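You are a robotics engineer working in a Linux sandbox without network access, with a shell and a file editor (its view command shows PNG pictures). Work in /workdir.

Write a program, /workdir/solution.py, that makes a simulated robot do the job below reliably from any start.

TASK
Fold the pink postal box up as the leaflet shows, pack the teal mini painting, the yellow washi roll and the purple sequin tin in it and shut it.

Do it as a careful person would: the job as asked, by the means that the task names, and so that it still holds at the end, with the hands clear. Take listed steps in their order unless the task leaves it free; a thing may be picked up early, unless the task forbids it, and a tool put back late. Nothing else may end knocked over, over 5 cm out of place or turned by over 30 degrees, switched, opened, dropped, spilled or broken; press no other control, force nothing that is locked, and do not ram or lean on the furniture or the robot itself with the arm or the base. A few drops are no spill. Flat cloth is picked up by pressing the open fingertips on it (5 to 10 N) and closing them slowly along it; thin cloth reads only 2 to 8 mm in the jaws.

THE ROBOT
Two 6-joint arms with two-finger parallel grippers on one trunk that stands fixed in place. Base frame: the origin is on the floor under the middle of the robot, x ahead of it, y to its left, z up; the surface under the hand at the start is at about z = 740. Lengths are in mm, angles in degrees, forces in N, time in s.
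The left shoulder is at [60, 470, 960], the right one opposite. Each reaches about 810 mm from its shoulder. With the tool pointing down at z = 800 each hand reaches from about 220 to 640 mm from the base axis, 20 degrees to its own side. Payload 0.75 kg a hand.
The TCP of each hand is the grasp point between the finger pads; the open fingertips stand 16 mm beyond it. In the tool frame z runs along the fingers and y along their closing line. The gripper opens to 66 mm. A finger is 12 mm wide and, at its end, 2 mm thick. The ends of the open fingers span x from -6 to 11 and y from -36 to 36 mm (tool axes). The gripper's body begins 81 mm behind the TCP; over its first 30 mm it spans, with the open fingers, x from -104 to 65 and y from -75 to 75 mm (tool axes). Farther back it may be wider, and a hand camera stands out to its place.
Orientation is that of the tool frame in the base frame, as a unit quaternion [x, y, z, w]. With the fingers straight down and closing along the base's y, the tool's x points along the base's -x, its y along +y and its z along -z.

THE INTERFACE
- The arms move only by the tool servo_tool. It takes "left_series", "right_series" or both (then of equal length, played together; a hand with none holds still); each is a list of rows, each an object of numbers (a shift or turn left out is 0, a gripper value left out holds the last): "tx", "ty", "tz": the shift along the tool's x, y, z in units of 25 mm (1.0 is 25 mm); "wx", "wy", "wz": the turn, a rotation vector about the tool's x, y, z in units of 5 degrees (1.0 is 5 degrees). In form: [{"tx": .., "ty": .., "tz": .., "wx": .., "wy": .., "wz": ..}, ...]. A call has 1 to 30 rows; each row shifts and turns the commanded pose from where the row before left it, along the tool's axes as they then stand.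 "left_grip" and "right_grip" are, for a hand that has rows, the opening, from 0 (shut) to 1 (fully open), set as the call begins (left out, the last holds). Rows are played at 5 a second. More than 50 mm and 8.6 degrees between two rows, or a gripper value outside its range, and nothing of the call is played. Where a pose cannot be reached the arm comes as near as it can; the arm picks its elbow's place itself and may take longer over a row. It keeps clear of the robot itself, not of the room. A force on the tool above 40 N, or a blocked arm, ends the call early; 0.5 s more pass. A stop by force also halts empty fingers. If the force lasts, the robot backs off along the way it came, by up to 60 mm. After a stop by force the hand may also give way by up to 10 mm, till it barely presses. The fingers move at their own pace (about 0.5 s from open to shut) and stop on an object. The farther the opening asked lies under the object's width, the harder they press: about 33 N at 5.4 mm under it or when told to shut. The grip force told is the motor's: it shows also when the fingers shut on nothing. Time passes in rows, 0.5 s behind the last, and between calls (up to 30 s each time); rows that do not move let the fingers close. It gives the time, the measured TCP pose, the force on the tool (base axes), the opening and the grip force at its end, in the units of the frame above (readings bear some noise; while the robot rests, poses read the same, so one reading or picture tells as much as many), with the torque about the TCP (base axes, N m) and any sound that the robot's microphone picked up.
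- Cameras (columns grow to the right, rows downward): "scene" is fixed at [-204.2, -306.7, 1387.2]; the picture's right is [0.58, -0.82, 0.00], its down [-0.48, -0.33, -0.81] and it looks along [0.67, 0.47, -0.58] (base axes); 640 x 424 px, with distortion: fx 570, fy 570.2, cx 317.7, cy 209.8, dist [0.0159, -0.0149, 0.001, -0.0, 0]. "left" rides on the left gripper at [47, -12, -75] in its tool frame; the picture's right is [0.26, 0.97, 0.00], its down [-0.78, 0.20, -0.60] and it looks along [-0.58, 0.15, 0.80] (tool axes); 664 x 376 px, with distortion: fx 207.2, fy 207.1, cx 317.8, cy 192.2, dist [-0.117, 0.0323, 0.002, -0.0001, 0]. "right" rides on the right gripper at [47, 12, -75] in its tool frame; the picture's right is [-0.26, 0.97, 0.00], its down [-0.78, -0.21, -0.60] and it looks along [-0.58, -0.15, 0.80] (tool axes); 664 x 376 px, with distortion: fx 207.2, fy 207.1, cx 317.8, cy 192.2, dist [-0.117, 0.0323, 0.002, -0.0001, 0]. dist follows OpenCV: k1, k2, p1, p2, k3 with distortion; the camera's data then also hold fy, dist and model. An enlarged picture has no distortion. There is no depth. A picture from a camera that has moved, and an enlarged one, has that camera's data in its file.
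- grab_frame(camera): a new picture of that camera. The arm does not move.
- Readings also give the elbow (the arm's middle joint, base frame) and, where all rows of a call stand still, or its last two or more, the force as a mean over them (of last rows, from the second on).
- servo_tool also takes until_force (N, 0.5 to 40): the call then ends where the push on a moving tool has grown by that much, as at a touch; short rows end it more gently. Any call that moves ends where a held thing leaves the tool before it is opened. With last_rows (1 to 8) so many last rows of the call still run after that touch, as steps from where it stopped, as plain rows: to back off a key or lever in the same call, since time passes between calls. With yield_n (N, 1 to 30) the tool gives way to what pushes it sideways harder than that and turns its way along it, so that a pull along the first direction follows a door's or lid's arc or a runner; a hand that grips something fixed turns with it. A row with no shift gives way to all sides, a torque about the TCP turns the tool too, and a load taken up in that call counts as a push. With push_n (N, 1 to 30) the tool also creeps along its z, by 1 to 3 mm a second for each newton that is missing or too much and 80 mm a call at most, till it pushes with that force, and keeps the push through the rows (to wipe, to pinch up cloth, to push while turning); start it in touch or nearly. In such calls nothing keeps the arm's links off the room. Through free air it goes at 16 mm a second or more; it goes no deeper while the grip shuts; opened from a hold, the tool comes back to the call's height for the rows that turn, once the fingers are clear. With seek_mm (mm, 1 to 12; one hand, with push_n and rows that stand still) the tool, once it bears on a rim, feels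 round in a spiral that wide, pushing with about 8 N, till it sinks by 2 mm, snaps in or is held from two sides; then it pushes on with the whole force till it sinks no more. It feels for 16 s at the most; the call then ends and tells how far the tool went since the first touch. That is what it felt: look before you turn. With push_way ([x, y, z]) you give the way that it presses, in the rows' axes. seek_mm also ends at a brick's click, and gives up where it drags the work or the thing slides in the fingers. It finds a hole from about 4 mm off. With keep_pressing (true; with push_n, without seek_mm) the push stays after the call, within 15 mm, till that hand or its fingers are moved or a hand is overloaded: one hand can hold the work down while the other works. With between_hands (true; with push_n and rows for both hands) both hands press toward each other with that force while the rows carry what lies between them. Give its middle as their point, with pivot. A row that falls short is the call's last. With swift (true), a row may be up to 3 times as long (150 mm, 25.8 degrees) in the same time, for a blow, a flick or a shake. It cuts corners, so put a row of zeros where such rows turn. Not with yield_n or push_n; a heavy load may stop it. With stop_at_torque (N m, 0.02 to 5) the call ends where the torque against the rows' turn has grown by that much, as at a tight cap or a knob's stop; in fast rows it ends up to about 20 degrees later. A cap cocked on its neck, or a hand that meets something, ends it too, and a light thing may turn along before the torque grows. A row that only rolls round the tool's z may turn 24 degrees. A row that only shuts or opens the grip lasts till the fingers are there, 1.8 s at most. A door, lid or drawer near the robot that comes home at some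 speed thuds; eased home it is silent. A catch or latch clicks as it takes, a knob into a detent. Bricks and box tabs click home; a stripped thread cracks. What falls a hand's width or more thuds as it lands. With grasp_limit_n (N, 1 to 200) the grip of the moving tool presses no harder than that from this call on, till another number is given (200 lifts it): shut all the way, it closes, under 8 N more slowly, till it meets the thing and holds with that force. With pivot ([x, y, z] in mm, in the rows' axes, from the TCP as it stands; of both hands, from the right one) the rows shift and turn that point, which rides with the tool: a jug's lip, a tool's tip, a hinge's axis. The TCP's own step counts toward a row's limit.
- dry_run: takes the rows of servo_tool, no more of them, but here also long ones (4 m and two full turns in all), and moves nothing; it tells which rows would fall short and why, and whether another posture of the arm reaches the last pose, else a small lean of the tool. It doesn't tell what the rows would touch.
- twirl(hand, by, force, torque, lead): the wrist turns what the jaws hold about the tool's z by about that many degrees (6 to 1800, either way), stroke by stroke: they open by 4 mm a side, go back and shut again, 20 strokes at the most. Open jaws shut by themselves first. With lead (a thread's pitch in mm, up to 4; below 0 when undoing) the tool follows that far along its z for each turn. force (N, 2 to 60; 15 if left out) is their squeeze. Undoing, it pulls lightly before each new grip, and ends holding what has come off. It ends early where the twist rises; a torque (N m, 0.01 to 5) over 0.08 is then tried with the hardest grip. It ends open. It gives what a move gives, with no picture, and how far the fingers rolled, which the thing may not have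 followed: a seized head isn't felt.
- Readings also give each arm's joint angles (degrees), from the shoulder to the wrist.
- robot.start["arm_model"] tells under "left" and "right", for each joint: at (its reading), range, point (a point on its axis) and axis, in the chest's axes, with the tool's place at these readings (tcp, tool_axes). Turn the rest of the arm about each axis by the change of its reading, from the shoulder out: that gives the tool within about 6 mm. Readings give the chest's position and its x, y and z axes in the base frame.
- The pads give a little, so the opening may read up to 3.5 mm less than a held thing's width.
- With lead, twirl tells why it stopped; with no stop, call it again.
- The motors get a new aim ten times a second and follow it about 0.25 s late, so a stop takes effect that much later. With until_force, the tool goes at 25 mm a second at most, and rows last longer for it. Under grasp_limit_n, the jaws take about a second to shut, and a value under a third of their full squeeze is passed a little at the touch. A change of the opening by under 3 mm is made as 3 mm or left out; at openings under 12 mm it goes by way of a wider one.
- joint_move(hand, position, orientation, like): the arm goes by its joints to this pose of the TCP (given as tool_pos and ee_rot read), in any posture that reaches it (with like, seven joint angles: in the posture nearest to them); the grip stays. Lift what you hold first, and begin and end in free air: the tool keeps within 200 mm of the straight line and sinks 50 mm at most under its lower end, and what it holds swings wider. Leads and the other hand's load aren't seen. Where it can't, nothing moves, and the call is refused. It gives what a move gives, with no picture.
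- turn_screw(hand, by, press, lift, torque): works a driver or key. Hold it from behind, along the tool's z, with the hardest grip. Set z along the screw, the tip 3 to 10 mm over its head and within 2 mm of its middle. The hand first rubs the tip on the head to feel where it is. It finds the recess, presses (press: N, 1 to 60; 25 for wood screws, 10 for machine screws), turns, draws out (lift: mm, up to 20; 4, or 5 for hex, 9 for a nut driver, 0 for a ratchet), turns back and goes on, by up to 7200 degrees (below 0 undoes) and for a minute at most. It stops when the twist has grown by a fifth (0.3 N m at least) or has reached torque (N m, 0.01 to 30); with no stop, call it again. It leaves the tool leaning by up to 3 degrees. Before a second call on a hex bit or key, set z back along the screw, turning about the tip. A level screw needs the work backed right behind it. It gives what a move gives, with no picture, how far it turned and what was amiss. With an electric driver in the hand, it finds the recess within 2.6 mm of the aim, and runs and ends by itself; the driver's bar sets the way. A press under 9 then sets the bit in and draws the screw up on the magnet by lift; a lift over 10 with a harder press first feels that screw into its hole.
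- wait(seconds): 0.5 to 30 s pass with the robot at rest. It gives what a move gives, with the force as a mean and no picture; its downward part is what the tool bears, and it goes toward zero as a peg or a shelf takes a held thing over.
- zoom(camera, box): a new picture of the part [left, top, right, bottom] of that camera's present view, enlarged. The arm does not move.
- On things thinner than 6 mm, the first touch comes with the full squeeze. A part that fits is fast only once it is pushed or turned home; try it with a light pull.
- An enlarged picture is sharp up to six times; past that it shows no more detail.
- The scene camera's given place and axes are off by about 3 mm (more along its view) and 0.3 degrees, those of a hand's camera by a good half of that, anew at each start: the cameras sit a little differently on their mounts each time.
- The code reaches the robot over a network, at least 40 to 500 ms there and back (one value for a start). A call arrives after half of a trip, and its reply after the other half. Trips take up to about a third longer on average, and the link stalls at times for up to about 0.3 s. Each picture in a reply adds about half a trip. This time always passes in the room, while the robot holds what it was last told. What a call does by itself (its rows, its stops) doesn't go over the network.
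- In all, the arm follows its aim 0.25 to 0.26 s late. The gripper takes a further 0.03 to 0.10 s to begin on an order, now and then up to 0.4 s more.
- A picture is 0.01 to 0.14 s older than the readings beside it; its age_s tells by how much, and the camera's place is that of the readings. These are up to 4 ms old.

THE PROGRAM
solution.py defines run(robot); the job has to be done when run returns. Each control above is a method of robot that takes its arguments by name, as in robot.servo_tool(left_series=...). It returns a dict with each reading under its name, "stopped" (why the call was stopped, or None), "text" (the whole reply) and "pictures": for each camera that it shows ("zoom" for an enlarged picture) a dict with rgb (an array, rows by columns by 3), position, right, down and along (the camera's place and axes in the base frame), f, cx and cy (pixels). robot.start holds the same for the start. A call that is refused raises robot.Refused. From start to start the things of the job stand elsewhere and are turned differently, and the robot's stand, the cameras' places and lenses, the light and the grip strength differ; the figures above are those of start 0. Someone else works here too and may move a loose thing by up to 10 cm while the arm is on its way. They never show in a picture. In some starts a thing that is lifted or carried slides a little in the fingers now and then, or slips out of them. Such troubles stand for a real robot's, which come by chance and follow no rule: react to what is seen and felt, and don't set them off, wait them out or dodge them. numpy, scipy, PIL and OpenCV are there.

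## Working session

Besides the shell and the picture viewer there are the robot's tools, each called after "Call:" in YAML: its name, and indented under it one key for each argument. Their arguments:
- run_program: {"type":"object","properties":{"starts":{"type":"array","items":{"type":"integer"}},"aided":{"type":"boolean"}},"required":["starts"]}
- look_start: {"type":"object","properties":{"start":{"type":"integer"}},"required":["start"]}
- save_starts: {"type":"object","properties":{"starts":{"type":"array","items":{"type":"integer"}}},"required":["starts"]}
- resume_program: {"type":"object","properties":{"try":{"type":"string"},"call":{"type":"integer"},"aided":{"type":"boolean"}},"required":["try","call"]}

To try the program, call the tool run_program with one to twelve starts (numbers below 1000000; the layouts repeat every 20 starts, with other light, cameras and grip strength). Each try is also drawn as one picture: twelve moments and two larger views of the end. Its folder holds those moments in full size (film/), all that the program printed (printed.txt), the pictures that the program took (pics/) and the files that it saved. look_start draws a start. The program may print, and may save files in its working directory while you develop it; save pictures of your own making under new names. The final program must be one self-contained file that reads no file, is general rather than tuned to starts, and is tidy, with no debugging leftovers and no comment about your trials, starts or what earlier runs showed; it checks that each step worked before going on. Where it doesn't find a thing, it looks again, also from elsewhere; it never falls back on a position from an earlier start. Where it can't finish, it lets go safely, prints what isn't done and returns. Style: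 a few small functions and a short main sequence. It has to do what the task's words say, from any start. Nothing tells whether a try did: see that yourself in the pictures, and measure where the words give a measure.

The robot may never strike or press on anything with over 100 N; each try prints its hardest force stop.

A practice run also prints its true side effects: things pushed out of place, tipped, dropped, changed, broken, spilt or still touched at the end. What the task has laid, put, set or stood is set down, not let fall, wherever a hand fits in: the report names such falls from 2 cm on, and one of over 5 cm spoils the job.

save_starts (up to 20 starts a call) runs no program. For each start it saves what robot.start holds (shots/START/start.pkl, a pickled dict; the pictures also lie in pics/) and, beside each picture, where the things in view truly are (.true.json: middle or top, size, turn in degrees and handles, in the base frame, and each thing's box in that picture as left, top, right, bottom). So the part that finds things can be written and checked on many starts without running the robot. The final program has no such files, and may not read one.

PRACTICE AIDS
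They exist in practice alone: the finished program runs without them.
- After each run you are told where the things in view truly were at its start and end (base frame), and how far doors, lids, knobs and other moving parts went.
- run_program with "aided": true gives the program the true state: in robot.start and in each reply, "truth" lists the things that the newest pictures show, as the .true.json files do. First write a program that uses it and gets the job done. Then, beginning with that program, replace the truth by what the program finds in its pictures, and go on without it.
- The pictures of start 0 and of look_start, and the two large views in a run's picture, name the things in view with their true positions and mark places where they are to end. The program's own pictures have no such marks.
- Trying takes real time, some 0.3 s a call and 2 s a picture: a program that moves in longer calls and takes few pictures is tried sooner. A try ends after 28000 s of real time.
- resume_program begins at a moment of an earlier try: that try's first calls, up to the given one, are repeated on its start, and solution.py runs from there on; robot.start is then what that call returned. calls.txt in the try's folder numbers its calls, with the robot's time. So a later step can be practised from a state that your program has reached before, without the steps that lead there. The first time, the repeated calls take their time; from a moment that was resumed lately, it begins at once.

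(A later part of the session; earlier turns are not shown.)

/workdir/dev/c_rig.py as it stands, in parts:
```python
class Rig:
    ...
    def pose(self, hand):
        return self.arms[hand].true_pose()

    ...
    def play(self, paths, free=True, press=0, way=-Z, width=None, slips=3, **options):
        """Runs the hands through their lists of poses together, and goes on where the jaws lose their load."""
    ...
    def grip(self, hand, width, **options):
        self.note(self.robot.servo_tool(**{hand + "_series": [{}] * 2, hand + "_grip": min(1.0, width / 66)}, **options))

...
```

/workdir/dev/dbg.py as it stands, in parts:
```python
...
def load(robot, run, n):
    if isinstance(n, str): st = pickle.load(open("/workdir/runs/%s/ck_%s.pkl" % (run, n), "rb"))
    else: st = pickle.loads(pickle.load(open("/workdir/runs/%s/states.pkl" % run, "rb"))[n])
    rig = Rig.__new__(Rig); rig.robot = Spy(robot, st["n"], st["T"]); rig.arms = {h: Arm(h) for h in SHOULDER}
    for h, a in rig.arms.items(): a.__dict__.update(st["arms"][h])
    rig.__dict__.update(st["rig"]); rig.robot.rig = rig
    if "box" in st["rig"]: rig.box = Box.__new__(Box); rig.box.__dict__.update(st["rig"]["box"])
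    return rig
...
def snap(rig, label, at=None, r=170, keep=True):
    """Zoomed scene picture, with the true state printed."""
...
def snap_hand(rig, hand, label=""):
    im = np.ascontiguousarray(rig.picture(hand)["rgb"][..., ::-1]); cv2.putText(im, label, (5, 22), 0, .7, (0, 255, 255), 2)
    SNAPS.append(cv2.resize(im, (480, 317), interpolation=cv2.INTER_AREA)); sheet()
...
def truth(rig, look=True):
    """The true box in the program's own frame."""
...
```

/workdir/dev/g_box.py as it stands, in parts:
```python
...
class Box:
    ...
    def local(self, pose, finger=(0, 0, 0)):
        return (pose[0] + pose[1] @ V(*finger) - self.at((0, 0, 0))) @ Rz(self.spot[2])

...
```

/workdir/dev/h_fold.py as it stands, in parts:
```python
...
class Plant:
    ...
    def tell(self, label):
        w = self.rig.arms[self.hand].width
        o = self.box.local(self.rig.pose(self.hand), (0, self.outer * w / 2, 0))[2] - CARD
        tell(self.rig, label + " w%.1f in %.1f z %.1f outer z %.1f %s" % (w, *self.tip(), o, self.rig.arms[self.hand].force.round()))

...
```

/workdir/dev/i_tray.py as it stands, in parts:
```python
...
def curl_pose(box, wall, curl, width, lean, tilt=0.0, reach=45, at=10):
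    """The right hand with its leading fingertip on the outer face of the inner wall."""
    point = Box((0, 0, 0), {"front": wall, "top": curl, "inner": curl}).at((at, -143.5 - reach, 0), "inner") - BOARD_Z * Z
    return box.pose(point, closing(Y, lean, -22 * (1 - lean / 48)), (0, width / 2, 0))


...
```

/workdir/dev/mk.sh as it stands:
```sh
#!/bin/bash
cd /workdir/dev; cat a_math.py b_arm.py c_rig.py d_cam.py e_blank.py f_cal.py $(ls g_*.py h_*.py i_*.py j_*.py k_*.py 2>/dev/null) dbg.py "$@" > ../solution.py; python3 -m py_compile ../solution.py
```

```bash
cd /workdir/dev; cat g_box.py h_fold.py i_tray.py dbg.py e28.py e29.py
```

```text
# ----------------------------------------------------------------- the box

def panel_table():
    """Each panel's parent, a point of its crease, the way it extends from there, and its outline, all lying flat."""
    def band(y0, x0, y1, x1):
        return [(-x0, y0), (x0, y0), (x1, y1), (-x1, y1)]

    panels = {"floor": (None, (0, 0), X, band(-66.5, 71.5, 66.5, 71.5)),
              "front": ("floor", (0, -66.5), -Y, band(-66.5, 73, -136.5, 73)),
              "top": ("front", (0, -136.5), -Y, band(-136.5, 69, -143.5, 69)),
              "inner": ("top", (0, -143.5), -Y, band(-143.5, 69, -211, 65.8)),
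              "back": ("floor", (0, 66.5), Y, band(66.5, 71.5, 137.2, 71.5)),
              "lid": ("back", (0, 137.2), Y, band(137.2, 67.8, 260.2, 67.8)),
              "flap": ("lid", (0, 260.2), Y, band(260.2, 62.3, 322, 50.7))}
    for side, s in (("near", -1), ("far", 1)):
        panels[side + " side"] = ("floor", (71.5 * s, 0), s * X, [(y * s, x) for x, y in band(71.5, 63.7, 141.3, 63.7)])
        panels[side + " wing"] = ("lid", (67.5 * s, 0), s * X, [(x * s, y) for x, y in np.roll(HALF_OUTLINE[2][3:11], 1, 0)])
        for end, e in ((" front ear", -1), (" back ear", 1)):
            outline = [(74.7, 63.5), (139.5, 63.5), (139.5, 103.3), (129.5, 123.2), (74.7, 123.2)]
            panels[side + end] = (side + " side", (0, 63.5 * e), e * Y, [(x * s, y * e) for x, y in outline])
    return panels


PANELS = panel_table()


class Box:
    """Where the box is and how far each crease is folded."""

    def __init__(self, spot, angles=None):
        self.spot, self.angles = V(*spot), {**dict.fromkeys(PANELS, 0.0), **(angles or {})}

    def folded(self, angles):
        return Box(self.spot, {**self.angles, **angles})

    def frame(self, name):
        """Shift and turn that take a panel's flat box coordinates to the base frame."""
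        parent, crease, out, _ = PANELS[name]
        if parent is None:
            return V(*self.spot[:2], BOARD_Z), Rz(self.spot[2])
        shift, R = self.frame(parent)
        crease, fold = V(*crease, CARD / 2), turn(self.angles[name] * V(out[1], -out[0], 0))
        return shift + R @ (crease - fold @ crease), R @ fold

    def at(self, point, name="floor"):
        shift, R = self.frame(name)
        return np.asarray(point, float) @ R.T + shift

    def pose(self, point, R, finger=(0, 0, 0)):
        """The hand's pose that puts a point of the tool (from between the fingertips) at a point of the box frame."""
        R = Rz(self.spot[2]) @ R
        return self.at(point) - R @ V(*finger), R

    def local(self, pose, finger=(0, 0, 0)):
        return (pose[0] + pose[1] @ V(*finger) - self.at((0, 0, 0))) @ Rz(self.spot[2])

    def pinch(self, name, point, toward, face=1, back=0.0):
        """The hand's pose with the fingertips on both faces of a panel at a point, pointing along it as told."""
        R = self.frame(name)[1]
        y, z = face * R[:, 2], R @ unit(toward)
        return self.at((*point, CARD / 2), name) - back * z, np.column_stack([np.cross(y, z), y, z])


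def closing(way, lean=0.0, tilt=0.0):
    """Tool axes: fingers down with y along way, then the tips swung by lean toward y and by tilt toward x."""
    return np.column_stack([np.cross(way, -Z), way, -Z]) @ Rx(-lean) @ Ry(tilt)


class Plant:
    """A hand with one fingertip planted beside a crease, so that the other finger can work the panel."""

    def __init__(self, rig, hand, name, along, way):
        self.rig, self.hand, self.box, self.way, self.name = rig, hand, rig.box, way, name
        _, crease, self.out, outline = PANELS[name]
        self.crease = V(*crease, CARD) + along * np.abs(np.cross(self.out, Z))
        self.length = max((np.array(outline) - crease) @ self.out[:2])
        self.outer = way @ self.out

    def pose(self, inside, width, rock, height=0):
        R = closing(self.way, rock * self.outer)
        return self.box.pose(self.crease - inside * self.out + height * Z, R, (0, -self.outer * width / 2, 0))

    def tip(self):
        """How far inside the crease and how high above the card the planted fingertip is."""
        at = self.box.local(self.rig.pose(self.hand), (0, -self.outer * self.rig.arms[self.hand].width / 2, 0)) - self.crease
        return -at @ self.out, at[2]

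    def tell(self, label):
        w = self.rig.arms[self.hand].width
        o = self.box.local(self.rig.pose(self.hand), (0, self.outer * w / 2, 0))[2] - CARD
        tell(self.rig, label + " w%.1f in %.1f z %.1f outer z %.1f %s" % (w, *self.tip(), o, self.rig.arms[self.hand].force.round()))

    def play(self, poses, width=None, **options):
        self.rig.play({self.hand: poses}, free=False, width=width, **options)

    def outer_height(self):
        return self.box.local(self.rig.pose(self.hand), (0, self.outer * 33, 0))[2] - self.crease[2]

    def rock(self, inside, width, first, last, step=4.5, press=10, **options):
        angles = np.linspace(first, last, int(abs(last - first) / step) + 2)[1:]
        self.play([self.pose(inside, width, a, 2 * sin(a)) for a in angles], press=press, way=-Z - 0.8 * self.out, **options)

    def edge_pose(self, gap, rock, height):
        """The open hand with the outer fingertip gap outside the flat panel's edge."""
        point = self.crease + (self.length + gap) * self.out + (height - CARD) * Z
        return self.box.pose(point, closing(self.way, rock * self.outer), (0, self.outer * 33, 0))

    def lift(self, angle=55, squeeze=14, lean=-2.0):
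        self.rig.travel(self.hand, self.edge_pose(4, -6, 8), 840, width=66)
        self.play([self.edge_pose(4, -6, h) for h in (5, 2, 0, -1)], press=[0, 0, 0, 1]); self.tell("outer")
        self.crease[2] += self.outer_height() + CARD
        self.play([self.edge_pose(g, -6, 0) for g in (3, 1.5, 0, -1.5, -3, -4.5, -6)], press=2, way=-Z - 2 * self.out); self.tell("slid")
        inside = self.tip()[0] + 0.3
        self.play([self.pose(inside, 66, a, h) for a, h in ((-4.5, 2.2), (-3, 0.5), (lean, 0), (lean, 0))], press=[2, 2, 5, 9]); self.tell("press")
        inside = self.tip()[0]
        self.play([self.pose(inside, 65, lean)] * 3, 0, grasp_limit_n=squeeze, press=9); self.tell("shut")
        w = self.rig.arms[self.hand].width
        for a, b, step in ((lean, 10, 2), (10, 30, 3), (30, angle, 4), (angle, 21, 5)):
            self.rock(inside, w, a, b, step); self.tell("rock")
            if self.rig.arms[self.hand].width < 50: raise Failed("lost")
        if self.length == 68: self.rig.grip(self.hand, 0, grasp_limit_n=200); self.tell("hard")
        self.play([self.pose(inside, 66, 21, 1)] * 2 + [self.pose(inside, 66, a, 0.5) for a in (16, 11, 6, 1)], 66, grasp_limit_n=200, press=[4, 4, 3, 3, 2, 1]); self.tell("open")
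        self.play([self.pose(inside, 66, 0, h) for h in (2, 4, 4)]); self.tell("out")

    def held(self, radius, angle, rock, width=CARD):
        """The pose with the outer fingertip on the panel's outer face, at this distance from the crease."""
        point = (self.crease - CARD / 2 * Z + radius * (cos(angle) * self.out + sin(angle) * Z)
                 + CARD / 2 * (sin(angle) * self.out - cos(angle) * Z))
        return self.box.pose(point, closing(self.way, rock * self.outer), (0, self.outer * width / 2, 0))

    def pinch(self):
        rest = self.box.angles[self.name]
        inside = 66 - self.length * cos(rest) - 6
        self.rig.move(self.hand, self.pose(inside, 66, 0, 4)); self.tell("over")
        self.radius = self.length * (1 - sin(rest)) + 5
        self.play([self.pose(inside + 2, 66, 0, 3)] * 4, 0, grasp_limit_n=14); self.tell("shut")
        self.play(between(self.pose(inside + 2, 66, 0, 3), self.held(self.radius, 90, 0), 5, 5), grasp_limit_n=200); self.tell("up")

    def overfold(self, angle):
        r = self.radius
        self.play([self.held(r, 90, 0)] * 6, push_n=3); self.tell("seat"); print(self.rig.reply["text"][-300:])
        self.play([self.held(r, a, a - 90) for a in np.linspace(90, angle, 11)], push_n=3); self.tell("rock")

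    def unhand(self, first, last):
        r = self.radius
        self.play([self.held(r, a, a - 90) for a in np.linspace(first, last, 11)]); self.tell("back")
        self.play([self.held(r, last, last - 90)] * 2 + [self.held(r + s, last, last - 90) for s in (15, 35, 55)], 30)

    def flatten(self, first):
        r = self.radius
        for w, a, rock in ((7, first + 3, first - 92), (12, first + 7, first - 97), (18, first + 12, first - 107), (26, first + 18, first - 125)):
            self.play([self.held(r, a, rock, w)] * 2, w, press=8); self.tell("open")
        self.play([self.held(r, a, rock, 26) for a, rock in zip(np.linspace(first + 18, 180, 6), np.linspace(first - 125, 0, 6))], press=12); self.tell("push")
        self.play([self.held(r, a, 0, 26) for a in np.linspace(180, 110, 8)] + [self.held(r + 25, 100, 0, 26), self.held(r + 55, 95, 0, 26)], press=[8, 6, 4, 3, 2, 1, 0, 0, 0, 0])


SIGN = {"near": -1, "far": 1, "front": -1, "back": 1}


def raised(pose, height):
    return pose[0] + height * Z, pose[1]


def hold_down(rig, hand, pose, press=11):
    rig.travel(hand, raised(pose, 6), width=66)
    rig.play({hand: [raised(pose, 2), pose, pose]}, free=False, press=[0, press / 2, press])


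def hold_front(rig):
    poses = [rig.box.pose((0, -190, CARD), closing(X, 0, tilt)) for tilt in (22, 28, 34, 38)]
    hold_down(rig, "right", next((p for p in poses if rig.arms["right"].margin([p]) > 12), poses[-1]))


def fold_ear(rig, side, end, angle, hold):
    name, s, arm = "%s %s ear" % (side, end), SIGN[side], rig.arms["left"]

    def held(a, face, wall=90):
        return rig.box.folded({side + " side": wall, name: a}).pinch(name, (121 * s, 108 * SIGN[end]), -s * X, face)

    first, rest = rig.box.angles[name], 0.6 * angle - 6
    face = max((1, -1), key=lambda f: arm.margin([held(a, f) for a in np.linspace(first, angle, 20)]))
    print(name, face, arm.margin([held(a, face) for a in np.linspace(first, angle, 20)]))
    over = held(first, face, rig.box.angles[side + " side"])[0], held(first, face)[1]
    rig.travel("left", over, 855, width=36, grasp_limit_n=200)
    rig.play({"left": between(over, held(first, face), 5, 5)}, free=False, width=0)
    for a, b in ((first, 90), (90, angle), (angle, rest)):
        rig.play({"left": [held(c, face) for c in np.linspace(a, b, int(abs(b - a) / 8) + 2)[1:]]}, free=False)
        if b == angle: rig.robot.wait(seconds=hold); tell(rig, "top")
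    rig.play({"left": [held(rest, face)] * 2 + [raised(held(rest, face), h) for h in (15, 35, 55)]}, width=24)


def side_grip(box, wall=90, back=0.0):
    return box.folded({"far side": wall}).pinch("far side", (120, 29), (-cos(32), -sin(32), 0), 1, back)


def curl_pose(box, wall, curl, width, lean, tilt=0.0, reach=45, at=10):
    """The right hand with its leading fingertip on the outer face of the inner wall."""
    point = Box((0, 0, 0), {"front": wall, "top": curl, "inner": curl}).at((at, -143.5 - reach, 0), "inner") - BOARD_Z * Z
    return box.pose(point, closing(Y, lean, -22 * (1 - lean / 48)), (0, width / 2, 0))


def roll_front(rig, spot):
    L, R = rig.arms["left"], rig.arms["right"]
    rig.move("right", raised(rig.pose("right"), 60))
    there = Box(spot, rig.box.angles)
    rig.travel("right", there.pose((10, -250, 60), closing(Y, 48)), 820, width=0)
    rest = rig.box.angles["far side"]
    rig.travel("left", side_grip(rig.box, rest, 45), 855, width=36, grasp_limit_n=200)
    rig.move("left", side_grip(rig.box, rest))
    rig.play({"left": between(side_grip(rig.box, rest), side_grip(rig.box, rest + 3), 5, 1)}, free=False, width=0); tell(rig, "pinch %.1f" % L.width, "left")
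    rig.move("left", raised(side_grip(rig.box, rest), 55), raised(side_grip(there, rest), 55))
    rig.box = there
    rig.move("right", there.pose((10, -240, 27), closing(Y, 48)), there.pose((10, -198, 27), closing(Y, 48))); tell(rig,'under')
    steps = np.linspace(0, 1, 11)
    rig.play({"left": [raised(side_grip(there, rest + s * (88 - rest)), 55 * (1 - s)) for s in steps],
              "right": [raised(curl_pose(there, 45 * s, 9 * s, 0, 48, reach=55), 30 * (1 - s)) for s in steps]}, free=False); tell(rig,'45')
    rig.play({"left": [side_grip(there, 88)] * 2}, free=False, press=6)
    there = rig.box = truth(rig); mark(rig, "curl")
    curl_front(rig)


def curl_front(rig):
    L, R, there = rig.arms["left"], rig.arms["right"], rig.box
    rig.play({"right": [curl_pose(there, w, 10, min(66, 7 * (w - 45)), 48, reach=57) for w in np.linspace(48, 84, 10)]}, free=False, width=66); tell(rig, "84")
    for a, b in ((12, 30), (32, 52)):
        rig.play({"right": [curl_pose(there, 87, c, 66, 48 - (c - 10) / 6, reach=57 - (c - 10) / 4) for c in np.linspace(a, b, 8)]}, free=False); tell(rig, str(b))
    for first, last in ((52, 60), (60, 68), (68, 76), (76, 83), (83, 90)):
        span = lambda c: min(66, 7 + 2 * 47 * cos(c) + 3 * sin(c))
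        wall = lambda c: 87 + (c - 52) * 3 / 38
        rig.play({"right": [curl_pose(there, wall(c), c, span(c), 180 - wall(c) - c, reach=47) for c in np.linspace(first, last, 4)[1:]]}, free=False, width=span(last) * (last < 90))
        print(R.width, rig.reply["right_grip_force"], R.force, L.force); tell(rig, str(last))
    snap_hand(rig, "left"); snap_hand(rig, "right")


import pickle, json, os, time
np.set_printoptions(precision=1, suppress=True, linewidth=200)
import signal
T0 = time.time()
def watchdog():
    def stop(*a): raise SystemExit("watchdog: 60 s of computing without a call")
    try: signal.signal(signal.SIGVTALRM, stop); signal.setitimer(signal.ITIMER_VIRTUAL, 60)
    except ValueError: pass
class Spy:
    """Development wrapper: counts calls, keeps the truth."""
    def __init__(s, robot, n=0, T=None):
        s.r = robot; s.n = n; s.T = T or {}; s.start = robot.start; s.Refused = robot.Refused; s.see(robot.start); s.fresh=set()
    def see(s, r):
        t = r.get("truth") or []
        s.fresh=set()
        for t in (t if isinstance(t, list) else t.get("things", [])):
            k=t["name"].replace("pink postal box", "").strip() or "box"; s.T[k] = t; s.fresh.add(k)
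    def __getattr__(s, name):
        def call(**kw):
            if "rig" in s.__dict__ and s.n not in STATES: STATES[s.n] = state_of(s.rig)
            s.n += 1
            if time.time() - T0 > 3000 or s.n > 2500: raise SystemExit("watchdog: too long")
            watchdog()
            r = getattr(s.r, name)(**kw); s.see(r)
            for l in r["text"].split("\n"):
                if any(w in l.lower() for w in ("sound", "heard", "short", "click", "microphone")): print("   [%d] %s" % (s.n, l[:200]))
            return r
        return call
def true_box(T):
    b = np.array(T["box"]["centre"]); b[2] = 751
    for a, c in (("lid flap", "inner wall"), ("lid", "inner wall"), ("back wall", "inner wall")):
        if a in T and c in T:
            d = np.array(T[a]["pivot"]) - T[c]["pivot"]; return b, -np.degrees(np.arctan2(d[0], d[1]))
    return b, T["box"]["yaw"]
STATES = {}
def state_of(rig):
    return pickle.dumps({"arms": {h: dict(a.__dict__) for h, a in rig.arms.items()}, "n": rig.robot.n, "T": rig.robot.T,
          "rig": {k: (v.__dict__ if k == "box" else v) for k, v in rig.__dict__.items() if k not in ("arms", "robot", "reply")}})
def mark(rig, name): print("MARK", name, "call", rig.robot.n)
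def load(robot, run, n):
    if isinstance(n, str): st = pickle.load(open("/workdir/runs/%s/ck_%s.pkl" % (run, n), "rb"))
    else: st = pickle.loads(pickle.load(open("/workdir/runs/%s/states.pkl" % run, "rb"))[n])
    rig = Rig.__new__(Rig); rig.robot = Spy(robot, st["n"], st["T"]); rig.arms = {h: Arm(h) for h in SHOULDER}
    for h, a in rig.arms.items(): a.__dict__.update(st["arms"][h])
    rig.__dict__.update(st["rig"]); rig.robot.rig = rig
    if "box" in st["rig"]: rig.box = Box.__new__(Box); rig.box.__dict__.update(st["rig"]["box"])
    return rig
def fresh(robot):
    spy = Spy(robot); rig = Rig(spy); spy.rig = rig; return rig
def run(robot):
    import traceback
    rig = load(robot, *FROM) if FROM else fresh(robot)
    try: trial(rig)
    except Exception: print("".join(traceback.format_exc().splitlines(True)[-9:]))
    finally:
        STATES[rig.robot.n] = state_of(rig); pickle.dump(STATES, open("states.pkl", "wb")); print("END call", rig.robot.n, "real %.0f s" % (time.time() - T0))
SHORT = {"left side": "Ln", "right side": "Rf", "left front ear": "efn", "right front ear": "eff", "left back ear": "ebn", "right back ear": "ebf",
         "front wall": "F", "wall top": "T", "inner wall": "I", "back wall": "B", "lid": "Lid", "left lid wing": "wn", "right lid wing": "wf", "lid flap": "flap"}
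SNAPS = []
def snap(rig, label, at=None, r=170, keep=True):
    """Zoomed scene picture, with the true state printed."""
    sp = rig.robot; T = sp.T
    if not hasattr(rig, "scene0"): rig.scene0 = dict(rig.picture("scene"), rgb=None)
    v = View(rig.scene0); c = V(*T["box"]["centre"]) + (V(0, 0, 40) if at is None else V(*at))
    u = v.project(c); s = r * v.focal[0] / np.linalg.norm(c - v.place)
    z = rig.zoom("scene", [max(0, u[0] - s), max(0, u[1] - s * .66), min(640, u[0] + s), min(424, u[1] + s * .66)])
    tell(rig, label)
    im = np.ascontiguousarray(z["rgb"][..., ::-1]); cv2.putText(im, label, (5, 22), 0, .7, (0, 255, 255), 2)
    if keep: SNAPS.append(cv2.resize(im, (480, 317), interpolation=cv2.INTER_AREA)); sheet()
def snap_hand(rig, hand, label=""):
    im = np.ascontiguousarray(rig.picture(hand)["rgb"][..., ::-1]); cv2.putText(im, label, (5, 22), 0, .7, (0, 255, 255), 2)
    SNAPS.append(cv2.resize(im, (480, 317), interpolation=cv2.INTER_AREA)); sheet()
def sheet():
    n = 3 if len(SNAPS) <= 9 else 4
    ims = SNAPS + [SNAPS[0] * 0] * (-len(SNAPS) % n)
    cv2.imwrite("sheet.png", np.vstack([np.hstack(ims[i:i + n]) for i in range(0, len(ims), n)]))

_play = Rig.play
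def play_saved(self, *a, **k):
    STATES[self.robot.n] = state_of(self); return _play(self, *a, **k)
Rig.play = play_saved

TRUE_NAME = {"near side": "left side", "far side": "right side", "near front ear": "left front ear", "far front ear": "right front ear", "near back ear": "left back ear",
             "far back ear": "right back ear", "front": "front wall", "top": "wall top", "inner": "inner wall", "back": "back wall", "lid": "lid", "flap": "lid flap",
             "near wing": "left lid wing", "far wing": "right lid wing"}
def truth(rig, look=True):
    """The true box in the program's own frame."""
    if look: rig.picture("scene")
    sp = rig.robot; T = sp.T
    angles = {k: T[t]["now"] for k, t in TRUE_NAME.items() if t in T}
    def res(x):
        b = Box(x, angles); r = list(b.at((0, 0, 0))[:2] - T["box"]["centre"][:2]) + [x[2] - T["box"]["yaw"]]
        for k, t in TRUE_NAME.items():
            if t in sp.fresh and k in ("front", "top", "inner", "back", "lid", "flap", "near side", "far side"):
                r += list(b.at((*PANELS[k][1], 1.5), k)[:2] - T[t]["pivot"][:2])
        return r
    x = least_squares(res, V(*T["box"]["centre"][:2], T["box"]["yaw"])).x
    if "shift3" not in rig.__dict__: rig.shift3 = rig.spot - x
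    return Box(x + rig.shift3, angles)
def tell(rig, label, hand=None, finger=(0, 0, 0)):
    sp = rig.robot; T = sp.T; b = T["box"]
    print("[%d] %s | %d %d %d y%d t%d |" % (sp.n, label, *b["centre"], b["yaw"], b["tilt"]),
          " ".join("%s=%.0f%s" % (s_, T[k]["now"], "" if k in sp.fresh else "?") for k, s_ in SHORT.items() if k in T and abs(T[k]["now"]) > 1.5),
          *([] if hand is None else [rig.box.local(rig.pose(hand), finger), rig.arms[hand].force.round()]))

def startup(rig):
    for h in REST: rig.swing(h,REST[h])
    rig.spot,rig.fix=find_blank(rig)
    for h in REST: calibrate(rig,h,rig.spot)
    rig.box=truth(rig); print(rig.shift3); mark(rig,"cal")
FROM=("055_start8",135)
def trial(rig):
    roll_front(rig,V(395,55,0))
FROM=("050_start8",87)
def trial(rig):
    box=rig.box
    for side,s,Ns in (("far side",1,(0,4,10,18)),("near side",-1,(0,4))):
        def P(a,r=58):
            return box.folded({side:a}).at((s*(71.5+r),-20,0),side), closing(X,-s*10)
        rig.travel("left",P(50),855,width=0)
        rig.play({"left":[P(a) for a in np.linspace(55,140,18)]},free=False); tell(rig,"140","left")
        for N in Ns:
            rig.play({"left":[P(a) for a in (143,146,148,148)]},free=False,press=N); tell(rig,"N%d"%N,"left")
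        if s<0: rig.robot.wait(seconds=20); tell(rig,"wait")
        rig.play({"left":[P(a) for a in np.linspace(145,70,14)]+[raised(P(65),40)]},free=False); tell(rig,"rest")
        rig.robot.wait(seconds=20); tell(rig,"wait")
```

```bash
cd /workdir/dev; cat d_cam.py e_blank.py f_cal.py; cat ../shots/8/pics/*scene.true.json | python3 -c "
import json,sys
d=json.load(sys.stdin)
for t in (d if isinstance(d,list) else d['things']): print(json.dumps(t)[:420])
"
```

```text
# ---------------------------------------------------------------- pictures

class View:
    """A picture with its camera's pose."""

    def __init__(self, data):
        self.data, self.rgb = data, data["rgb"]
        self.place = V(*data["position"])
        self.axes = np.column_stack([data["right"], data["down"], data["along"]])
        self.focal, self.centre = V(data["f"], data.get("fy") or data["f"]), V(data["cx"], data["cy"])
        self.dist = np.zeros(5) if data.get("dist") is None else V(*data["dist"])
        self.maps = {}

    def at(self, place, axes):
        """The same picture with another pose of the camera."""
        other = View(self.data)
        other.place, other.axes, other.maps = place, axes, self.maps
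        return other

    def nudged(self, x):
        return self.at(self.place + x[:3], turn(x[3:6]) @ self.axes)

    def project(self, points):
        """Pixels of points; NaN for points far outside the field of view."""
        d = (np.asarray(points, float) - self.place) @ self.axes
        depth = np.where(np.linalg.norm(d, axis=-1) < 2.6 * d[..., 2], d[..., 2], np.nan)
        x, y = d[..., 0] / depth, d[..., 1] / depth
        k1, k2, p1, p2, k3 = self.dist
        r2 = x * x + y * y
        gain = 1 + r2 * (k1 + r2 * (k2 + r2 * k3))
        return self.centre + self.focal * np.stack([x * gain + 2 * p1 * x * y + p2 * (r2 + 2 * x * x),
                                                    y * gain + p1 * (r2 + 2 * y * y) + 2 * p2 * x * y], -1)

    def map(self, name):
        """Per-pixel measures: 'pink', 'board' and 'robot' (0 or 1), 'red' (red less green) and 'light'."""
        if not self.maps:
            r, g, b = cv2.GaussianBlur(self.rgb.astype(np.float32), (0, 0), 0.7).transpose(2, 0, 1)
            total = r + g + b + 10
            pink = ((r - g) / total > 0.06) & ((b - g) / total > -0.03) & ((b - r) / total < 0.03) & (total > 150)
            dark = cv2.morphologyEx(((total < 200) & ~pink).astype(np.uint8), cv2.MORPH_OPEN, np.ones((6, 6)))
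            robot = cv2.dilate(dark, np.ones((3, 3))) > 0
            board = ((r - g) / total < 0.02) & ~robot
            self.maps.update(pink=pink.astype(np.float32), board=board.astype(np.float32),
                             robot=robot.astype(np.float32), red=np.where(robot, np.float32("nan"), r - g),
                             light=np.where(robot, np.float32("nan"), np.log(total)))
        return self.maps[name]


def sample(image, pixels):
    """The image's values at these pixels; NaN outside it."""
    flat = np.nan_to_num(pixels.reshape(-1, 2), nan=-99).astype(np.float32)
    if not len(flat):
        return np.zeros(pixels.shape[:-1] + image.shape[2:], np.float32)
    grid = np.vstack([flat, np.zeros((-len(flat) % 512, 2), np.float32)]).reshape(-1, 512, 2)
    values = cv2.remap(image, grid[..., 0], grid[..., 1], cv2.INTER_LINEAR, borderValue=(np.nan,) * 4)
    return values.reshape(-1, *image.shape[2:])[:len(flat)].reshape(pixels.shape[:-1] + image.shape[2:])


# ----------------------------------------------------------- the flat blank

# Box frame: origin in the middle of the floor panel, on the board; x away from the robot, y toward the lid.
BOARD_Z, CARD = 748.0, 3.0
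HALF_OUTLINE = [
    [(0, -211), (22, -211), (24, -214), (54.5, -214), (56.5, -211), (65.8, -211), (69, -137.5), (73, -137.5),
     (73, -126)],
    [(77, -123.2), (129.5, -123.2), (139.5, -103.3), (139.5, -63.7), (141.3, -63.7), (141.3, 63.7), (139.5, 63.7),
     (139.5, 103.3), (129.5, 123.2), (77, 123.2)],
    [(71.5, 126), (71.5, 137.2), (67.8, 137.2), (67.8, 143.7), (79, 146), (92.5, 154), (104, 167), (117, 186),
     (129, 211.5), (129, 229.2), (67.8, 253.3), (67.8, 260.2), (62.3, 260.2), (50.7, 322), (0, 322)]]


def blank_outline():
    """Points on the flat blank's rim and the outward directions there."""
    points, normals = [], []
    for run in HALF_OUTLINE:
        for a, b in zip(run, run[1:]):
            a, b = V(*a, CARD), V(*b, CARD)
            length = np.linalg.norm(b - a)
            for s in np.linspace(2.5, length - 2.5, int(length / 4)) if length > 9 else []:
                for mirror in (V(1, 1, 1), V(-1, 1, 1)):
                    points.append((a + (b - a) * s / length) * mirror)
                    normals.append(np.cross((b - a) / length, Z) * mirror)
    return np.array(points), np.array(normals)


RIM, RIM_OUT = blank_outline()


def placed(points, spot):
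    """Box-frame points in the base frame, for the box at spot = (x, y, yaw)."""
    return np.asarray(points, float) @ Rz(spot[2]).T + V(spot[0], spot[1], BOARD_Z)


def rim_score(view, spot):
    """How many rim points have pink inside and board outside."""
    inside = sample(view.map("pink"), view.project(placed(RIM - 8 * RIM_OUT, spot)))
    outside = sample(view.map("board"), view.project(placed(RIM + 8 * RIM_OUT, spot)))
    return np.nansum(inside * outside)


def rim_edges(view, spot, reach):
    """Finds the rim within reach pixels of where it should be: (rim points, their pixels, pixel normals)."""
    here = view.project(placed(RIM, spot))
    along = view.project(placed(RIM + np.cross(Z, RIM_OUT), spot)) - here
    normal = along[:, ::-1] * V(1, -1) / np.linalg.norm(along, axis=1)[:, None]
    normal *= np.sign(np.sum(normal * (view.project(placed(RIM + RIM_OUT, spot)) - here), axis=1))[:, None]
    steps = np.arange(-reach - 2, reach + 2.1, 0.5)
    profile = sample(view.map("red"), here[:, None] + steps[None, :, None] * normal[:, None])
    fall = np.nan_to_num(profile[:, :-4] - profile[:, 4:])
    peak, row = fall[:, 1:-1].argmax(axis=1) + 1, np.arange(len(here))
    a, b, c = fall[row, peak - 1], fall[row, peak], fall[row, peak + 1]
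    found = here + (steps[peak + 2] + 0.25 * (a - c) / np.minimum(a - 2 * b + c, -1e-3))[:, None] * normal
    good = ((b > 8) & (a > 0) & (c > 0) & (sample(view.map("pink"), found - 3 * normal) > 0.5)
            & (sample(view.map("board"), found + 5 * normal) > 0.5))
    return RIM[good], found[good], normal[good]


def fit_rim(model, x, spread, reaches=(14, 8, 5, 3, 3)):
    """Fits x, where model(x) gives views and a spot, to the rim; returns x and its covariance, or None."""
    for reach in reaches:
        views, spot = model(x)
        edges = [rim_edges(view, spot, reach) for view in views]
        if sum(len(e[0]) for e in edges) < 40:
            return None

        def misfit(x):
            views, spot = model(x)
            return np.nan_to_num(np.concatenate(
                [np.sum((view.project(placed(points, spot)) - found) * normal, axis=1)
                 for view, (points, found, normal) in zip(views, edges)] + [x / spread]))

        fit = least_squares(misfit, x, loss="cauchy", f_scale=max(0.5, reach / 8))
        x = fit.x
    if np.mean(np.abs(fit.fun) < 1.2) < 0.7:
        return None
    return x, 0.25 * np.linalg.inv(fit.jac.T @ fit.jac)


def rough_spot(views):
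    """The flat blank's place, from its outline laid over a top view."""
    xs, ys = np.arange(60, 820, 4.0), np.arange(-400, 800, 4.0)
    ground = np.stack([*np.meshgrid(xs, ys, indexing="ij"), np.full((len(xs), len(ys)), BOARD_Z + CARD)], -1)
    top = sum(np.nan_to_num(sample(view.map("pink") - view.map("board"), view.project(ground))) for view in views)
    half = np.vstack(HALF_OUTLINE)
    shape = np.column_stack([np.vstack([half, half[::-1] * V(-1, 1)]), np.zeros(2 * len(half))])
    best = (-np.inf, None)
    for yaw in np.arange(-20, 20.1, 1.0):
        mask = np.zeros((121, 191), np.float32)
        cv2.fillPoly(mask, [np.round((shape @ Rz(yaw).T)[:, 1::-1] / 4 + (95, 60)).astype(np.int32)], 1.0)
        pattern = 2 * mask - cv2.dilate(mask, np.ones((11, 11)))
        match = cv2.filter2D(top.astype(np.float32), -1, pattern, borderType=cv2.BORDER_CONSTANT)
        i, j = np.unravel_index(match.argmax(), match.shape)
        best = max(best, (match[i, j], (xs[i], ys[j], yaw)))
    return V(*best[1])


def camera_fix(view, spot):
    """The shift and turn that put a hand camera where the blank's rim shows it to be."""
    guesses = [np.r_[0, 0, 0, view.axes @ V(a, b, c)]
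               for a in range(-8, 9, 1) for b in range(-8, 9, 1) for c in (-4, 0, 4)]
    start = max(guesses, key=lambda x: rim_score(view.nudged(x), spot))
    return fit_rim(lambda x: ([view.nudged(x)], spot), start, V(30, 30, 30, 10, 10, 10))


# ------------------------------------------------------------- calibration

REST = {"left": (V(270, 490, 1080), DOWN), "right": (V(270, -400, 1080), DOWN)}


def pointing(heading, tilt, spin=0.0):
    """Tool axes: straight down and turned by spin, then tilted so that the fingers point toward heading."""
    return turn(tilt * V(sin(heading), -cos(heading), 0)) @ Rz(spin) @ DOWN


def reachable(hand, pose, margin=6):
    q = inverse(hand, pose[0] - TIP * pose[1][:, 2], pose[1])
    return np.all(q > JOINT_LOW + margin) and np.all(q < JOINT_HIGH - margin) and q[2] > 30 and q[4] > 15


def find_blank(rig):
    """The blank's spot as the scene camera sees it, and the correction that fits that camera to the blank."""
    scene = View(rig.picture("scene"))
    rough = rough_spot([scene])
    fit = fit_rim(lambda x: ([scene], rough + x), np.zeros(3), V(30, 30, 10), (6, 4, 3))
    if fit is None:
        raise Failed("the flat box was not found")
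    spot = rough + fit[0]
    corners = scene.project(placed([(x, y, 0) for x in (-150, 150) for y in (-220, 330)], spot))
    low, high = np.maximum(corners.min(axis=0), 0), np.minimum(corners.max(axis=0), scene.rgb.shape[1::-1])
    close = View(rig.zoom("scene", [*low, *high]))
    fit = fit_rim(lambda x: ([scene.nudged(x), close.nudged(x)], spot), np.zeros(6), V(3, 3, 3, 0.3, 0.3, 0.3), (4, 3))
    return spot, np.zeros(6) if fit is None else fit[0]


SURVEY = {"left": [(-70, 200, 110, -90, 10, -10), (20, 150, 80, -20, 15, -80), (30, 40, 80, -30, 20, -20),
                   (-40, -60, 90, -90, 35, -60), (-100, -60, 80, -80, 20, 30), (-110, 60, 100, -120, 30, -100),
                   (-60, 60, 130, -70, 0, 50), (0, -100, 90, -70, 30, 0), (-30, 230, 80, -90, 30, -120)],
          "right": [(-70, -220, 110, 90, 15, 0), (10, -230, 80, 60, 30, 80), (-100, -150, 90, 90, 25, -20),
                    (-30, -150, 90, 90, 45, 120), (-40, -130, 110, 50, 25, 50), (-110, -200, 70, 110, 30, 60),
                    (20, -190, 100, 30, 35, 130), (-30, -80, 80, 80, 35, 10), (-100, 20, 90, 90, 40, 70)]}


def calibrate(rig, hand, spot):
    """Looks at the blank from several postures and works out where the hand truly is."""
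    arm, sightings = rig.arms[hand], []
    for x, y, z, heading, tilt, spin in SURVEY[hand]:
        tip, R = placed((x, y, z), spot), pointing(heading, tilt, spin)
        nearer = unit((SHOULDER[hand] - tip) * V(1, 1, 0))
        tip[0] = max(tip[0], 310)
        pose = next(((tip + s * nearer, R) for s in range(0, 120, 10) if reachable(hand, (tip + s * nearer, R))), None)
        if pose is None:
            continue
        rig.move(hand, pose, step=30, swing=8)
        told = View(rig.picture(hand))
        view = arm.true_view(told)
        fix = camera_fix(view, spot)
        if fix is not None:
            sightings.append((arm.q, told, view.nudged(fix[0]), fix[1]))
            if len(sightings) == 2:
                arm.calibrate(sightings)
    if len(sightings) < 5:
        raise Failed("the %s hand could not be calibrated" % hand)
    print(hand, len(sightings), arm.calibrate(sightings), arm.error)
    rig.move(hand, (rig.pose(hand)[0] + 100 * Z, rig.pose(hand)[1]), REST[hand], step=30, swing=8)
{"name": "pink postal box", "centre": [405.0, 254.0, 749.0], "size": [143.0, 133.0, 3.0], "yaw": 0.0, "tilt": 0, "foot_top_z": [748.0, 751.0], "box": [275, 140, 345, 196]}
{"name": "teal mini painting", "centre": [356.0, -155.0, 756.0], "size": [50.0, 70.0, 16.0], "yaw": -39.0, "tilt": 0, "foot_top_z": [748.0, 763.0], "box": [275, 332, 320, 381]}
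{"name": "pink postal box inside", "top": [405.0, 256.0, 751.0], "size": [116.0, 96.0], "yaw": 0.0}
{"name": "yellow washi roll", "centre": [383.0, -64.0, 756.0], "size": [42.0, 42.0, 16.0], "yaw": -38.0, "tilt": 0, "foot_top_z": [748.0, 763.0], "box": [298, 294, 320, 318]}
{"name": "purple sequin tin", "centre": [522.0, -116.0, 756.0], "size": [39.0, 39.0, 16.0], "yaw": -164.0, "tilt": 0, "foot_top_z": [748.0, 763.0], "box": [376, 316, 397, 338]}
{"name": "pink postal box left side", "centre": [299.0, 254.0, 749.0], "moves": "turns", "axis": [-0.01, 1.0, 0.0], "pivot": [334.0, 254.0, 749.0], "now": -0.0, "shut_open": [90.0, 0.0], "box": [244, 146, 278, 198]}
{"name": "parcel project board", "centre": [390.0, 261.0, 744.0], "size": [840.0, 340.0, 8.0], "yaw": -90.0, "tilt": 0, "foot_top_z": [740.0, 748.0], "box": [225, 28, 411, 366]}
{"name": "pink postal box left front ear", "centre": [300.0, 161.0, 749.0], "handles": [[313.0, 139.0, 749.0]], "moves": "turns", "axis": [-1.0, -0.01, 0.0], "pivot": [299.0, 190.0, 749.0], "now": -0.0, "shut_open": [90.0, 0.0], "box": [247, 194, 278, 220]}
{"name": "pink postal box front wall", "centre": [406.0, 153.0, 749.0], "moves": "turns", "axis": [-1.0, -0.01, 0.0], "pivot": [406.0, 188.0, 749.0], "now": -0.0, "shut_open": [90.0, 0.0], "box": [278, 190, 350, 225]}
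{"name": "pink postal box wall top", "centre": [406.0, 114.0, 749.0], "moves": "turns", "axis": [-1.0, -0.01, 0.0], "pivot": [406.0, 118.0, 749.0], "now": 0.0, "shut_open": [90.0, 0.0], "box": [284, 220, 348, 227]}
{"name": "pink postal box inner wall", "centre": [407.0, 76.0, 749.0], "handles": [[407.0, 50.0, 749.0]], "moves": "turns", "axis": [-1.0, -0.01, 0.0], "pivot": [406.0, 111.0, 749.0], "now": 0.0, "shut_open": [90.0, 0.0], "box": [284, 222, 350, 257]}
{"name": "pink postal box left back ear", "centre": [298.0, 346.0, 749.0], "handles": [[311.0, 369.0, 749.0]], "moves": "turns", "axis": [1.0, 0.01, 0.0], "pivot": [298.0, 317.0, 749.0], "now": 0.0, "shut_open": [90.0, 0.0], "box": [245, 125, 274, 148]}
{"name": "pink postal box back wall", "centre": [405.0, 356.0, 749.0], "moves": "turns", "axis": [1.0, 0.01, 0.0], "pivot": [405.0, 321.0, 749.0], "now": -0.0, "shut_open": [90.0, 0.0], "box": [274, 116, 338, 145]}
{"name": "pink postal box right side", "centre": [512.0, 255.0, 749.0], "moves": "turns", "axis": [0.01, -1.0, 0.0], "pivot": [477.0, 255.0, 749.0], "now": -0.0, "shut_open": [90.0, 0.0], "box": [338, 139, 377, 190]}
{"name": "pink postal box right front ear", "centre": [513.0, 163.0, 749.0], "handles": [[509.0, 140.0, 749.0]], "moves": "turns", "axis": [-1.0, -0.01, 0.0], "pivot": [513.0, 192.0, 749.0], "now": -0.0, "shut_open": [90.0, 0.0], "box": [346, 187, 379, 214]}
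{"name": "pink postal box right back ear", "centre": [511.0, 348.0, 749.0], "handles": [[507.0, 370.0, 749.0]], "moves": "turns", "axis": [1.0, 0.01, 0.0], "pivot": [512.0, 318.0, 749.0], "now": 0.0, "shut_open": [90.0, 0.0], "box": [337, 119, 368, 142]}
```

View /workdir/runs/057_start8/sheet.png

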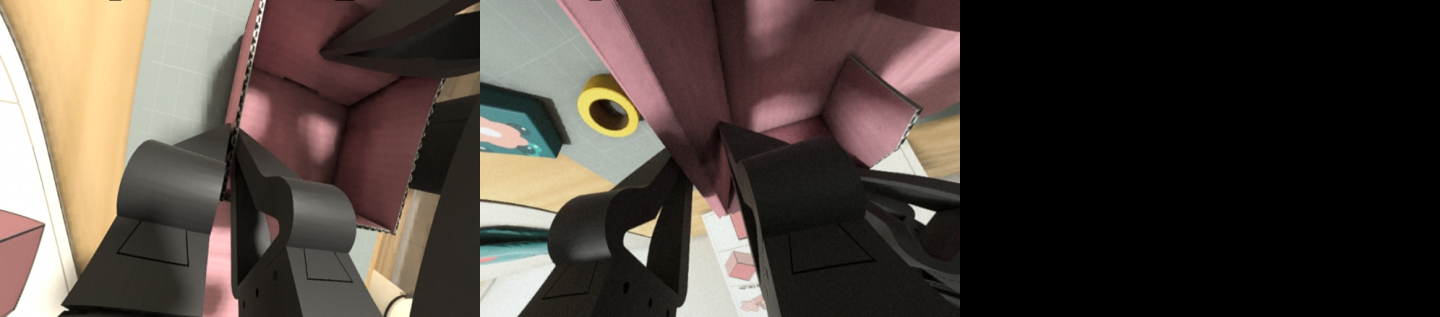

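```bash
cd /workdir; ls runs/057_start8 runs/057_start8/film; tail -25 runs/057_start8/printed.txt; grep -n "def lift" -A45 runs/044_start8/solution.py; tail -30 runs/044_start8/solution.py
```

```text
runs/057_start8:
calls.txt
film
film.png
pics
printed.txt
sheet.png
solution.py
states.pkl

runs/057_start8/film:
00_380s.png
01_380s.png
02_380s.png
03_380s.png
04_380s.png
05_400s.png
06_400s.png
07_406s.png
08_406s.png
09_406s.png
10_422s.png
11_422s.png
[141] pinch 1.7 | 406 264 749 y-1 t0 | Ln=89 Rf=88 efn=81 eff=84 ebn=90 ebf=90 [73.  30.2 49.7] [14.  1. -0.]
[143] under | 399 63 784 y-1 t16 | Ln=88 Rf=71 efn=81 eff=84 ebn=90 ebf=90
[144] 45 | 395 58 750 y-1 t1 | Ln=85 Rf=88 efn=82 eff=85 ebn=90 ebf=90 F=46 T=10 I=9
MARK curl call 146
[147] 84 | 395 58 749 y-1 t0 | Ln=83 Rf=88 efn=89 eff=89 ebn=90 ebf=90 F=87 T=8 I=7
[148] 30 | 395 58 749 y-1 t0 | Ln=83 Rf=88 efn=93 eff=90 ebn=90 ebf=90 F=90 T=36 I=14
[149] 52 | 395 58 749 y-1 t0 | Ln=86 Rf=88 efn=98 eff=91 ebn=90 ebf=90 F=90 T=75 I=15
56.4 2.0 [ -7.4 -13.8   8.3] [ 1.   2.4 14.8]
[150] 60 | 395 58 749 y-1 t0 | Ln=87 Rf=88 efn=96 eff=91 ebn=90 ebf=90 F=90 T=68 I=40
44.5 2.6 [-0.8 -6.4  2.3] [-3.   2.8  1.4]
[152] 68 | 395 60 749 y-2 t0 | Ln=88 Rf=88 efn=92 eff=90 ebn=90 ebf=90 F=89 T=75 I=53
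31.2 1.0 [3.9 7.6 5.2] [-1.2  1.4  2.7]
[154] 76 | 396 62 750 y-2 t0 | Ln=89 Rf=89 efn=90 eff=90 ebn=90 ebf=90 F=90 T=89 I=57
22.0 3.2 [ -9.5 -17.8   3. ] [-0.2 -0.3  2.5]
[155] 83 | 397 63 750 y-2 t1 | Ln=90 Rf=90 efn=90 eff=91 ebn=90 ebf=90 F=90 T=93 I=67
18.2 31.4 [ -6.7 -15.6   1.6] [-0.4  0.9  1.2]
[156] 90 | 398 62 750 y-2 t0 | Ln=90 Rf=90 efn=90 eff=90 ebn=90 ebf=90 F=89 T=94 I=70
END call 158 real 45 s
643:    def lift(self, angle=55, squeeze=7, lean=-2.0):
644-        self.rig.travel(self.hand, self.edge_pose(4, -6, 8), 840, width=66)
645-        self.play([self.edge_pose(4, -6, h) for h in (5, 2, 0, -1)], press=[0, 0, 0, 1]); self.tell("outer")
646-        self.crease[2] += self.outer_height() + CARD
647-        self.play([self.edge_pose(g, -6, 0) for g in (3, 1.5, 0, -1.5, -3, -4.5, -6)], press=2, way=-Z - 2 * self.out); self.tell("slid")
648-        inside = self.tip()[0] + 0.3
649-        self.play([self.pose(inside, 66, a, h) for a, h in ((-4.5, 2.2), (-3, 0.5), (lean, 0), (lean, 0))], press=[2, 2, 5, 9]); self.tell("press")
650-        inside = self.tip()[0]
651-        self.play([self.pose(inside, 65, lean)] * 3, 0, grasp_limit_n=squeeze, press=9); self.tell("shut")
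652-        w = self.rig.arms[self.hand].width
653-        for a, b, step in ((lean, 10, 2), (10, 30, 3), (30, angle, 3)):
654-            self.rock(inside, w, a, b, step); self.tell("rock")
655-            if self.rig.arms[self.hand].width < 55: raise Failed("lost")
656-        if self.length == 68: self.rig.grip(self.hand, 0, grasp_limit_n=200); self.tell("hard")
657-        self.play([self.pose(inside, 66, angle, 2)] * 2 + [self.pose(inside, 66, a, 2) for a in (50, 45, 40)], 66, grasp_limit_n=200); self.tell("open")
658-        self.play([self.pose(inside + h * 0.6, 66, 38, h) for h in (4, 8, 14, 22, 35)]); self.tell("out")
659-
660-    def held(self, radius, angle, rock, width=CARD):
661-        """The pose with the outer fingertip on the panel's outer face, at this distance from the crease."""
662-        point = (self.crease - CARD / 2 * Z + radius * (cos(angle) * self.out + sin(angle) * Z)
663-                 + CARD / 2 * (sin(angle) * self.out - cos(angle) * Z))
664-        return self.box.pose(point, closing(self.way, rock * self.outer), (0, self.outer * width / 2, 0))
665-
666-    def pinch(self):
667-        rest = self.box.angles[self.name]
668-        inside = 66 - self.length * cos(rest) - 6
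669-        self.rig.move(self.hand, self.pose(inside, 66, 0, 45), self.pose(inside, 66, 0, 4)); self.tell("over")
670-        self.radius = self.length * (1 - sin(rest)) + 5
671-        self.play([self.pose(inside + 2, 66, 0, 3)] * 4, 0, grasp_limit_n=14); self.tell("shut")
672-        self.play(between(self.pose(inside + 2, 66, 0, 3), self.held(self.radius, 90, 0), 5, 5), grasp_limit_n=200); self.tell("up")
673-
674-    def overfold(self, angle):
675-        r = self.radius
676-        self.play([self.held(r, a, a - 90) for a in np.linspace(90, angle, 11)]); self.tell("rock")
677-
678-    def unhand(self, first, last):
679-        r = self.radius
680-        self.play([self.held(r, a, a - 90) for a in np.linspace(first, last, 11)]); self.tell("back")
681-        self.play([self.held(r, last, last - 90)] * 2 + [self.held(r + s, last, last - 90) for s in (15, 35, 55)], 30)
682-
683-    def flatten(self, first):
684-        r = self.radius
685-        for w, a, rock in ((7, first + 3, first - 92), (12, first + 7, first - 97), (18, first + 12, first - 107), (26, first + 18, first - 125)):
686-            self.play([self.held(r, a, rock, w)] * 2, w, press=8); self.tell("open")
687-        self.play([self.held(r, a, rock, 26) for a, rock in zip(np.linspace(first + 18, 180, 6), np.linspace(first - 125, 0, 6))], press=12); self.tell("push")
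688-        self.play([self.held(r, a, 0, 26) for a in np.linspace(180, 110, 8)] + [self.held(r + 25, 100, 0, 26), self.held(r + 55, 95, 0, 26)], press=[8, 6, 4, 3, 2, 1, 0, 0, 0, 0])
        for k, t in TRUE_NAME.items():
            if t in sp.fresh and k in ("front", "top", "inner", "back", "lid", "flap", "near side", "far side"):
                r += list(b.at((*PANELS[k][1], 1.5), k)[:2] - T[t]["pivot"][:2])
        return r
    x = least_squares(res, V(*T["box"]["centre"][:2], T["box"]["yaw"])).x
    if "shift3" not in rig.__dict__: rig.shift3 = rig.spot - x
    return Box(x + rig.shift3, angles)
def tell(rig, label, hand=None, finger=(0, 0, 0)):
    sp = rig.robot; T = sp.T; b = T["box"]
    print("[%d] %s | %d %d %d y%d t%d |" % (sp.n, label, *b["centre"], b["yaw"], b["tilt"]),
          " ".join("%s=%.0f%s" % (s_, T[k]["now"], "" if k in sp.fresh else "?") for k, s_ in SHORT.items() if k in T and abs(T[k]["now"]) > 1.5),
          *([] if hand is None else [rig.box.local(rig.pose(hand), finger), rig.arms[hand].force.round()]))

def startup(rig):
    for h in REST: rig.swing(h,REST[h])
    rig.spot,rig.fix=find_blank(rig)
    for h in REST: calibrate(rig,h,rig.spot)
    rig.box=truth(rig); print(rig.shift3); mark(rig,"cal")
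FROM=("025_start8",43)
def trial(rig):
    for name,along,a2,way,goal in(("far side",78,20,X,139),("near side",78,20,X,139),("far wing",220,220,X,145)):
        p=Plant(rig,"left",name,along,way)
        if along!=a2: p.length=68
        p.lift(); rig.box=truth(rig); tell(rig,"rest")
        p=Plant(rig,"left",name,a2,way); p.pinch()
        if rig.robot.T[TRUE_NAME[name]]["now"]<70: snap_hand(rig,"left"); snap(rig,"x"); return
        p.overfold(goal)
        if along!=a2: p.unhand(goal,82)
        else: p.flatten(goal)
        rig.box=truth(rig); snap(rig,"rest",r=230,at=(0,60,30))
```

```bash
cd /workdir/dev; cat > e30.py <<'E'
FROM=("057_start8",156)
def trial(rig):
    R=rig.arms["right"]; box=rig.box=truth(rig)
    print(box.spot, box.local(rig.pose("right")))
    for reach in (54,60,64):
        rig.grip("right",30)
        rig.play({"right":[curl_pose(box,90,90,10,0,reach=reach)]*3},free=False); tell(rig,"deep","right")
        rig.grip("right",0,grasp_limit_n=200); print(R.width,rig.reply["right_grip_force"]); tell(rig,"shut","right")
        if R.width<12: break
    snap_hand(rig,"left"); snap_hand(rig,"right")
    rig.grip("right",40); rig.robot.wait(seconds=2); tell(rig,"open"); snap(rig,"end",r=130)
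E
./mk.sh e30.py
```

```text
(no output)
```

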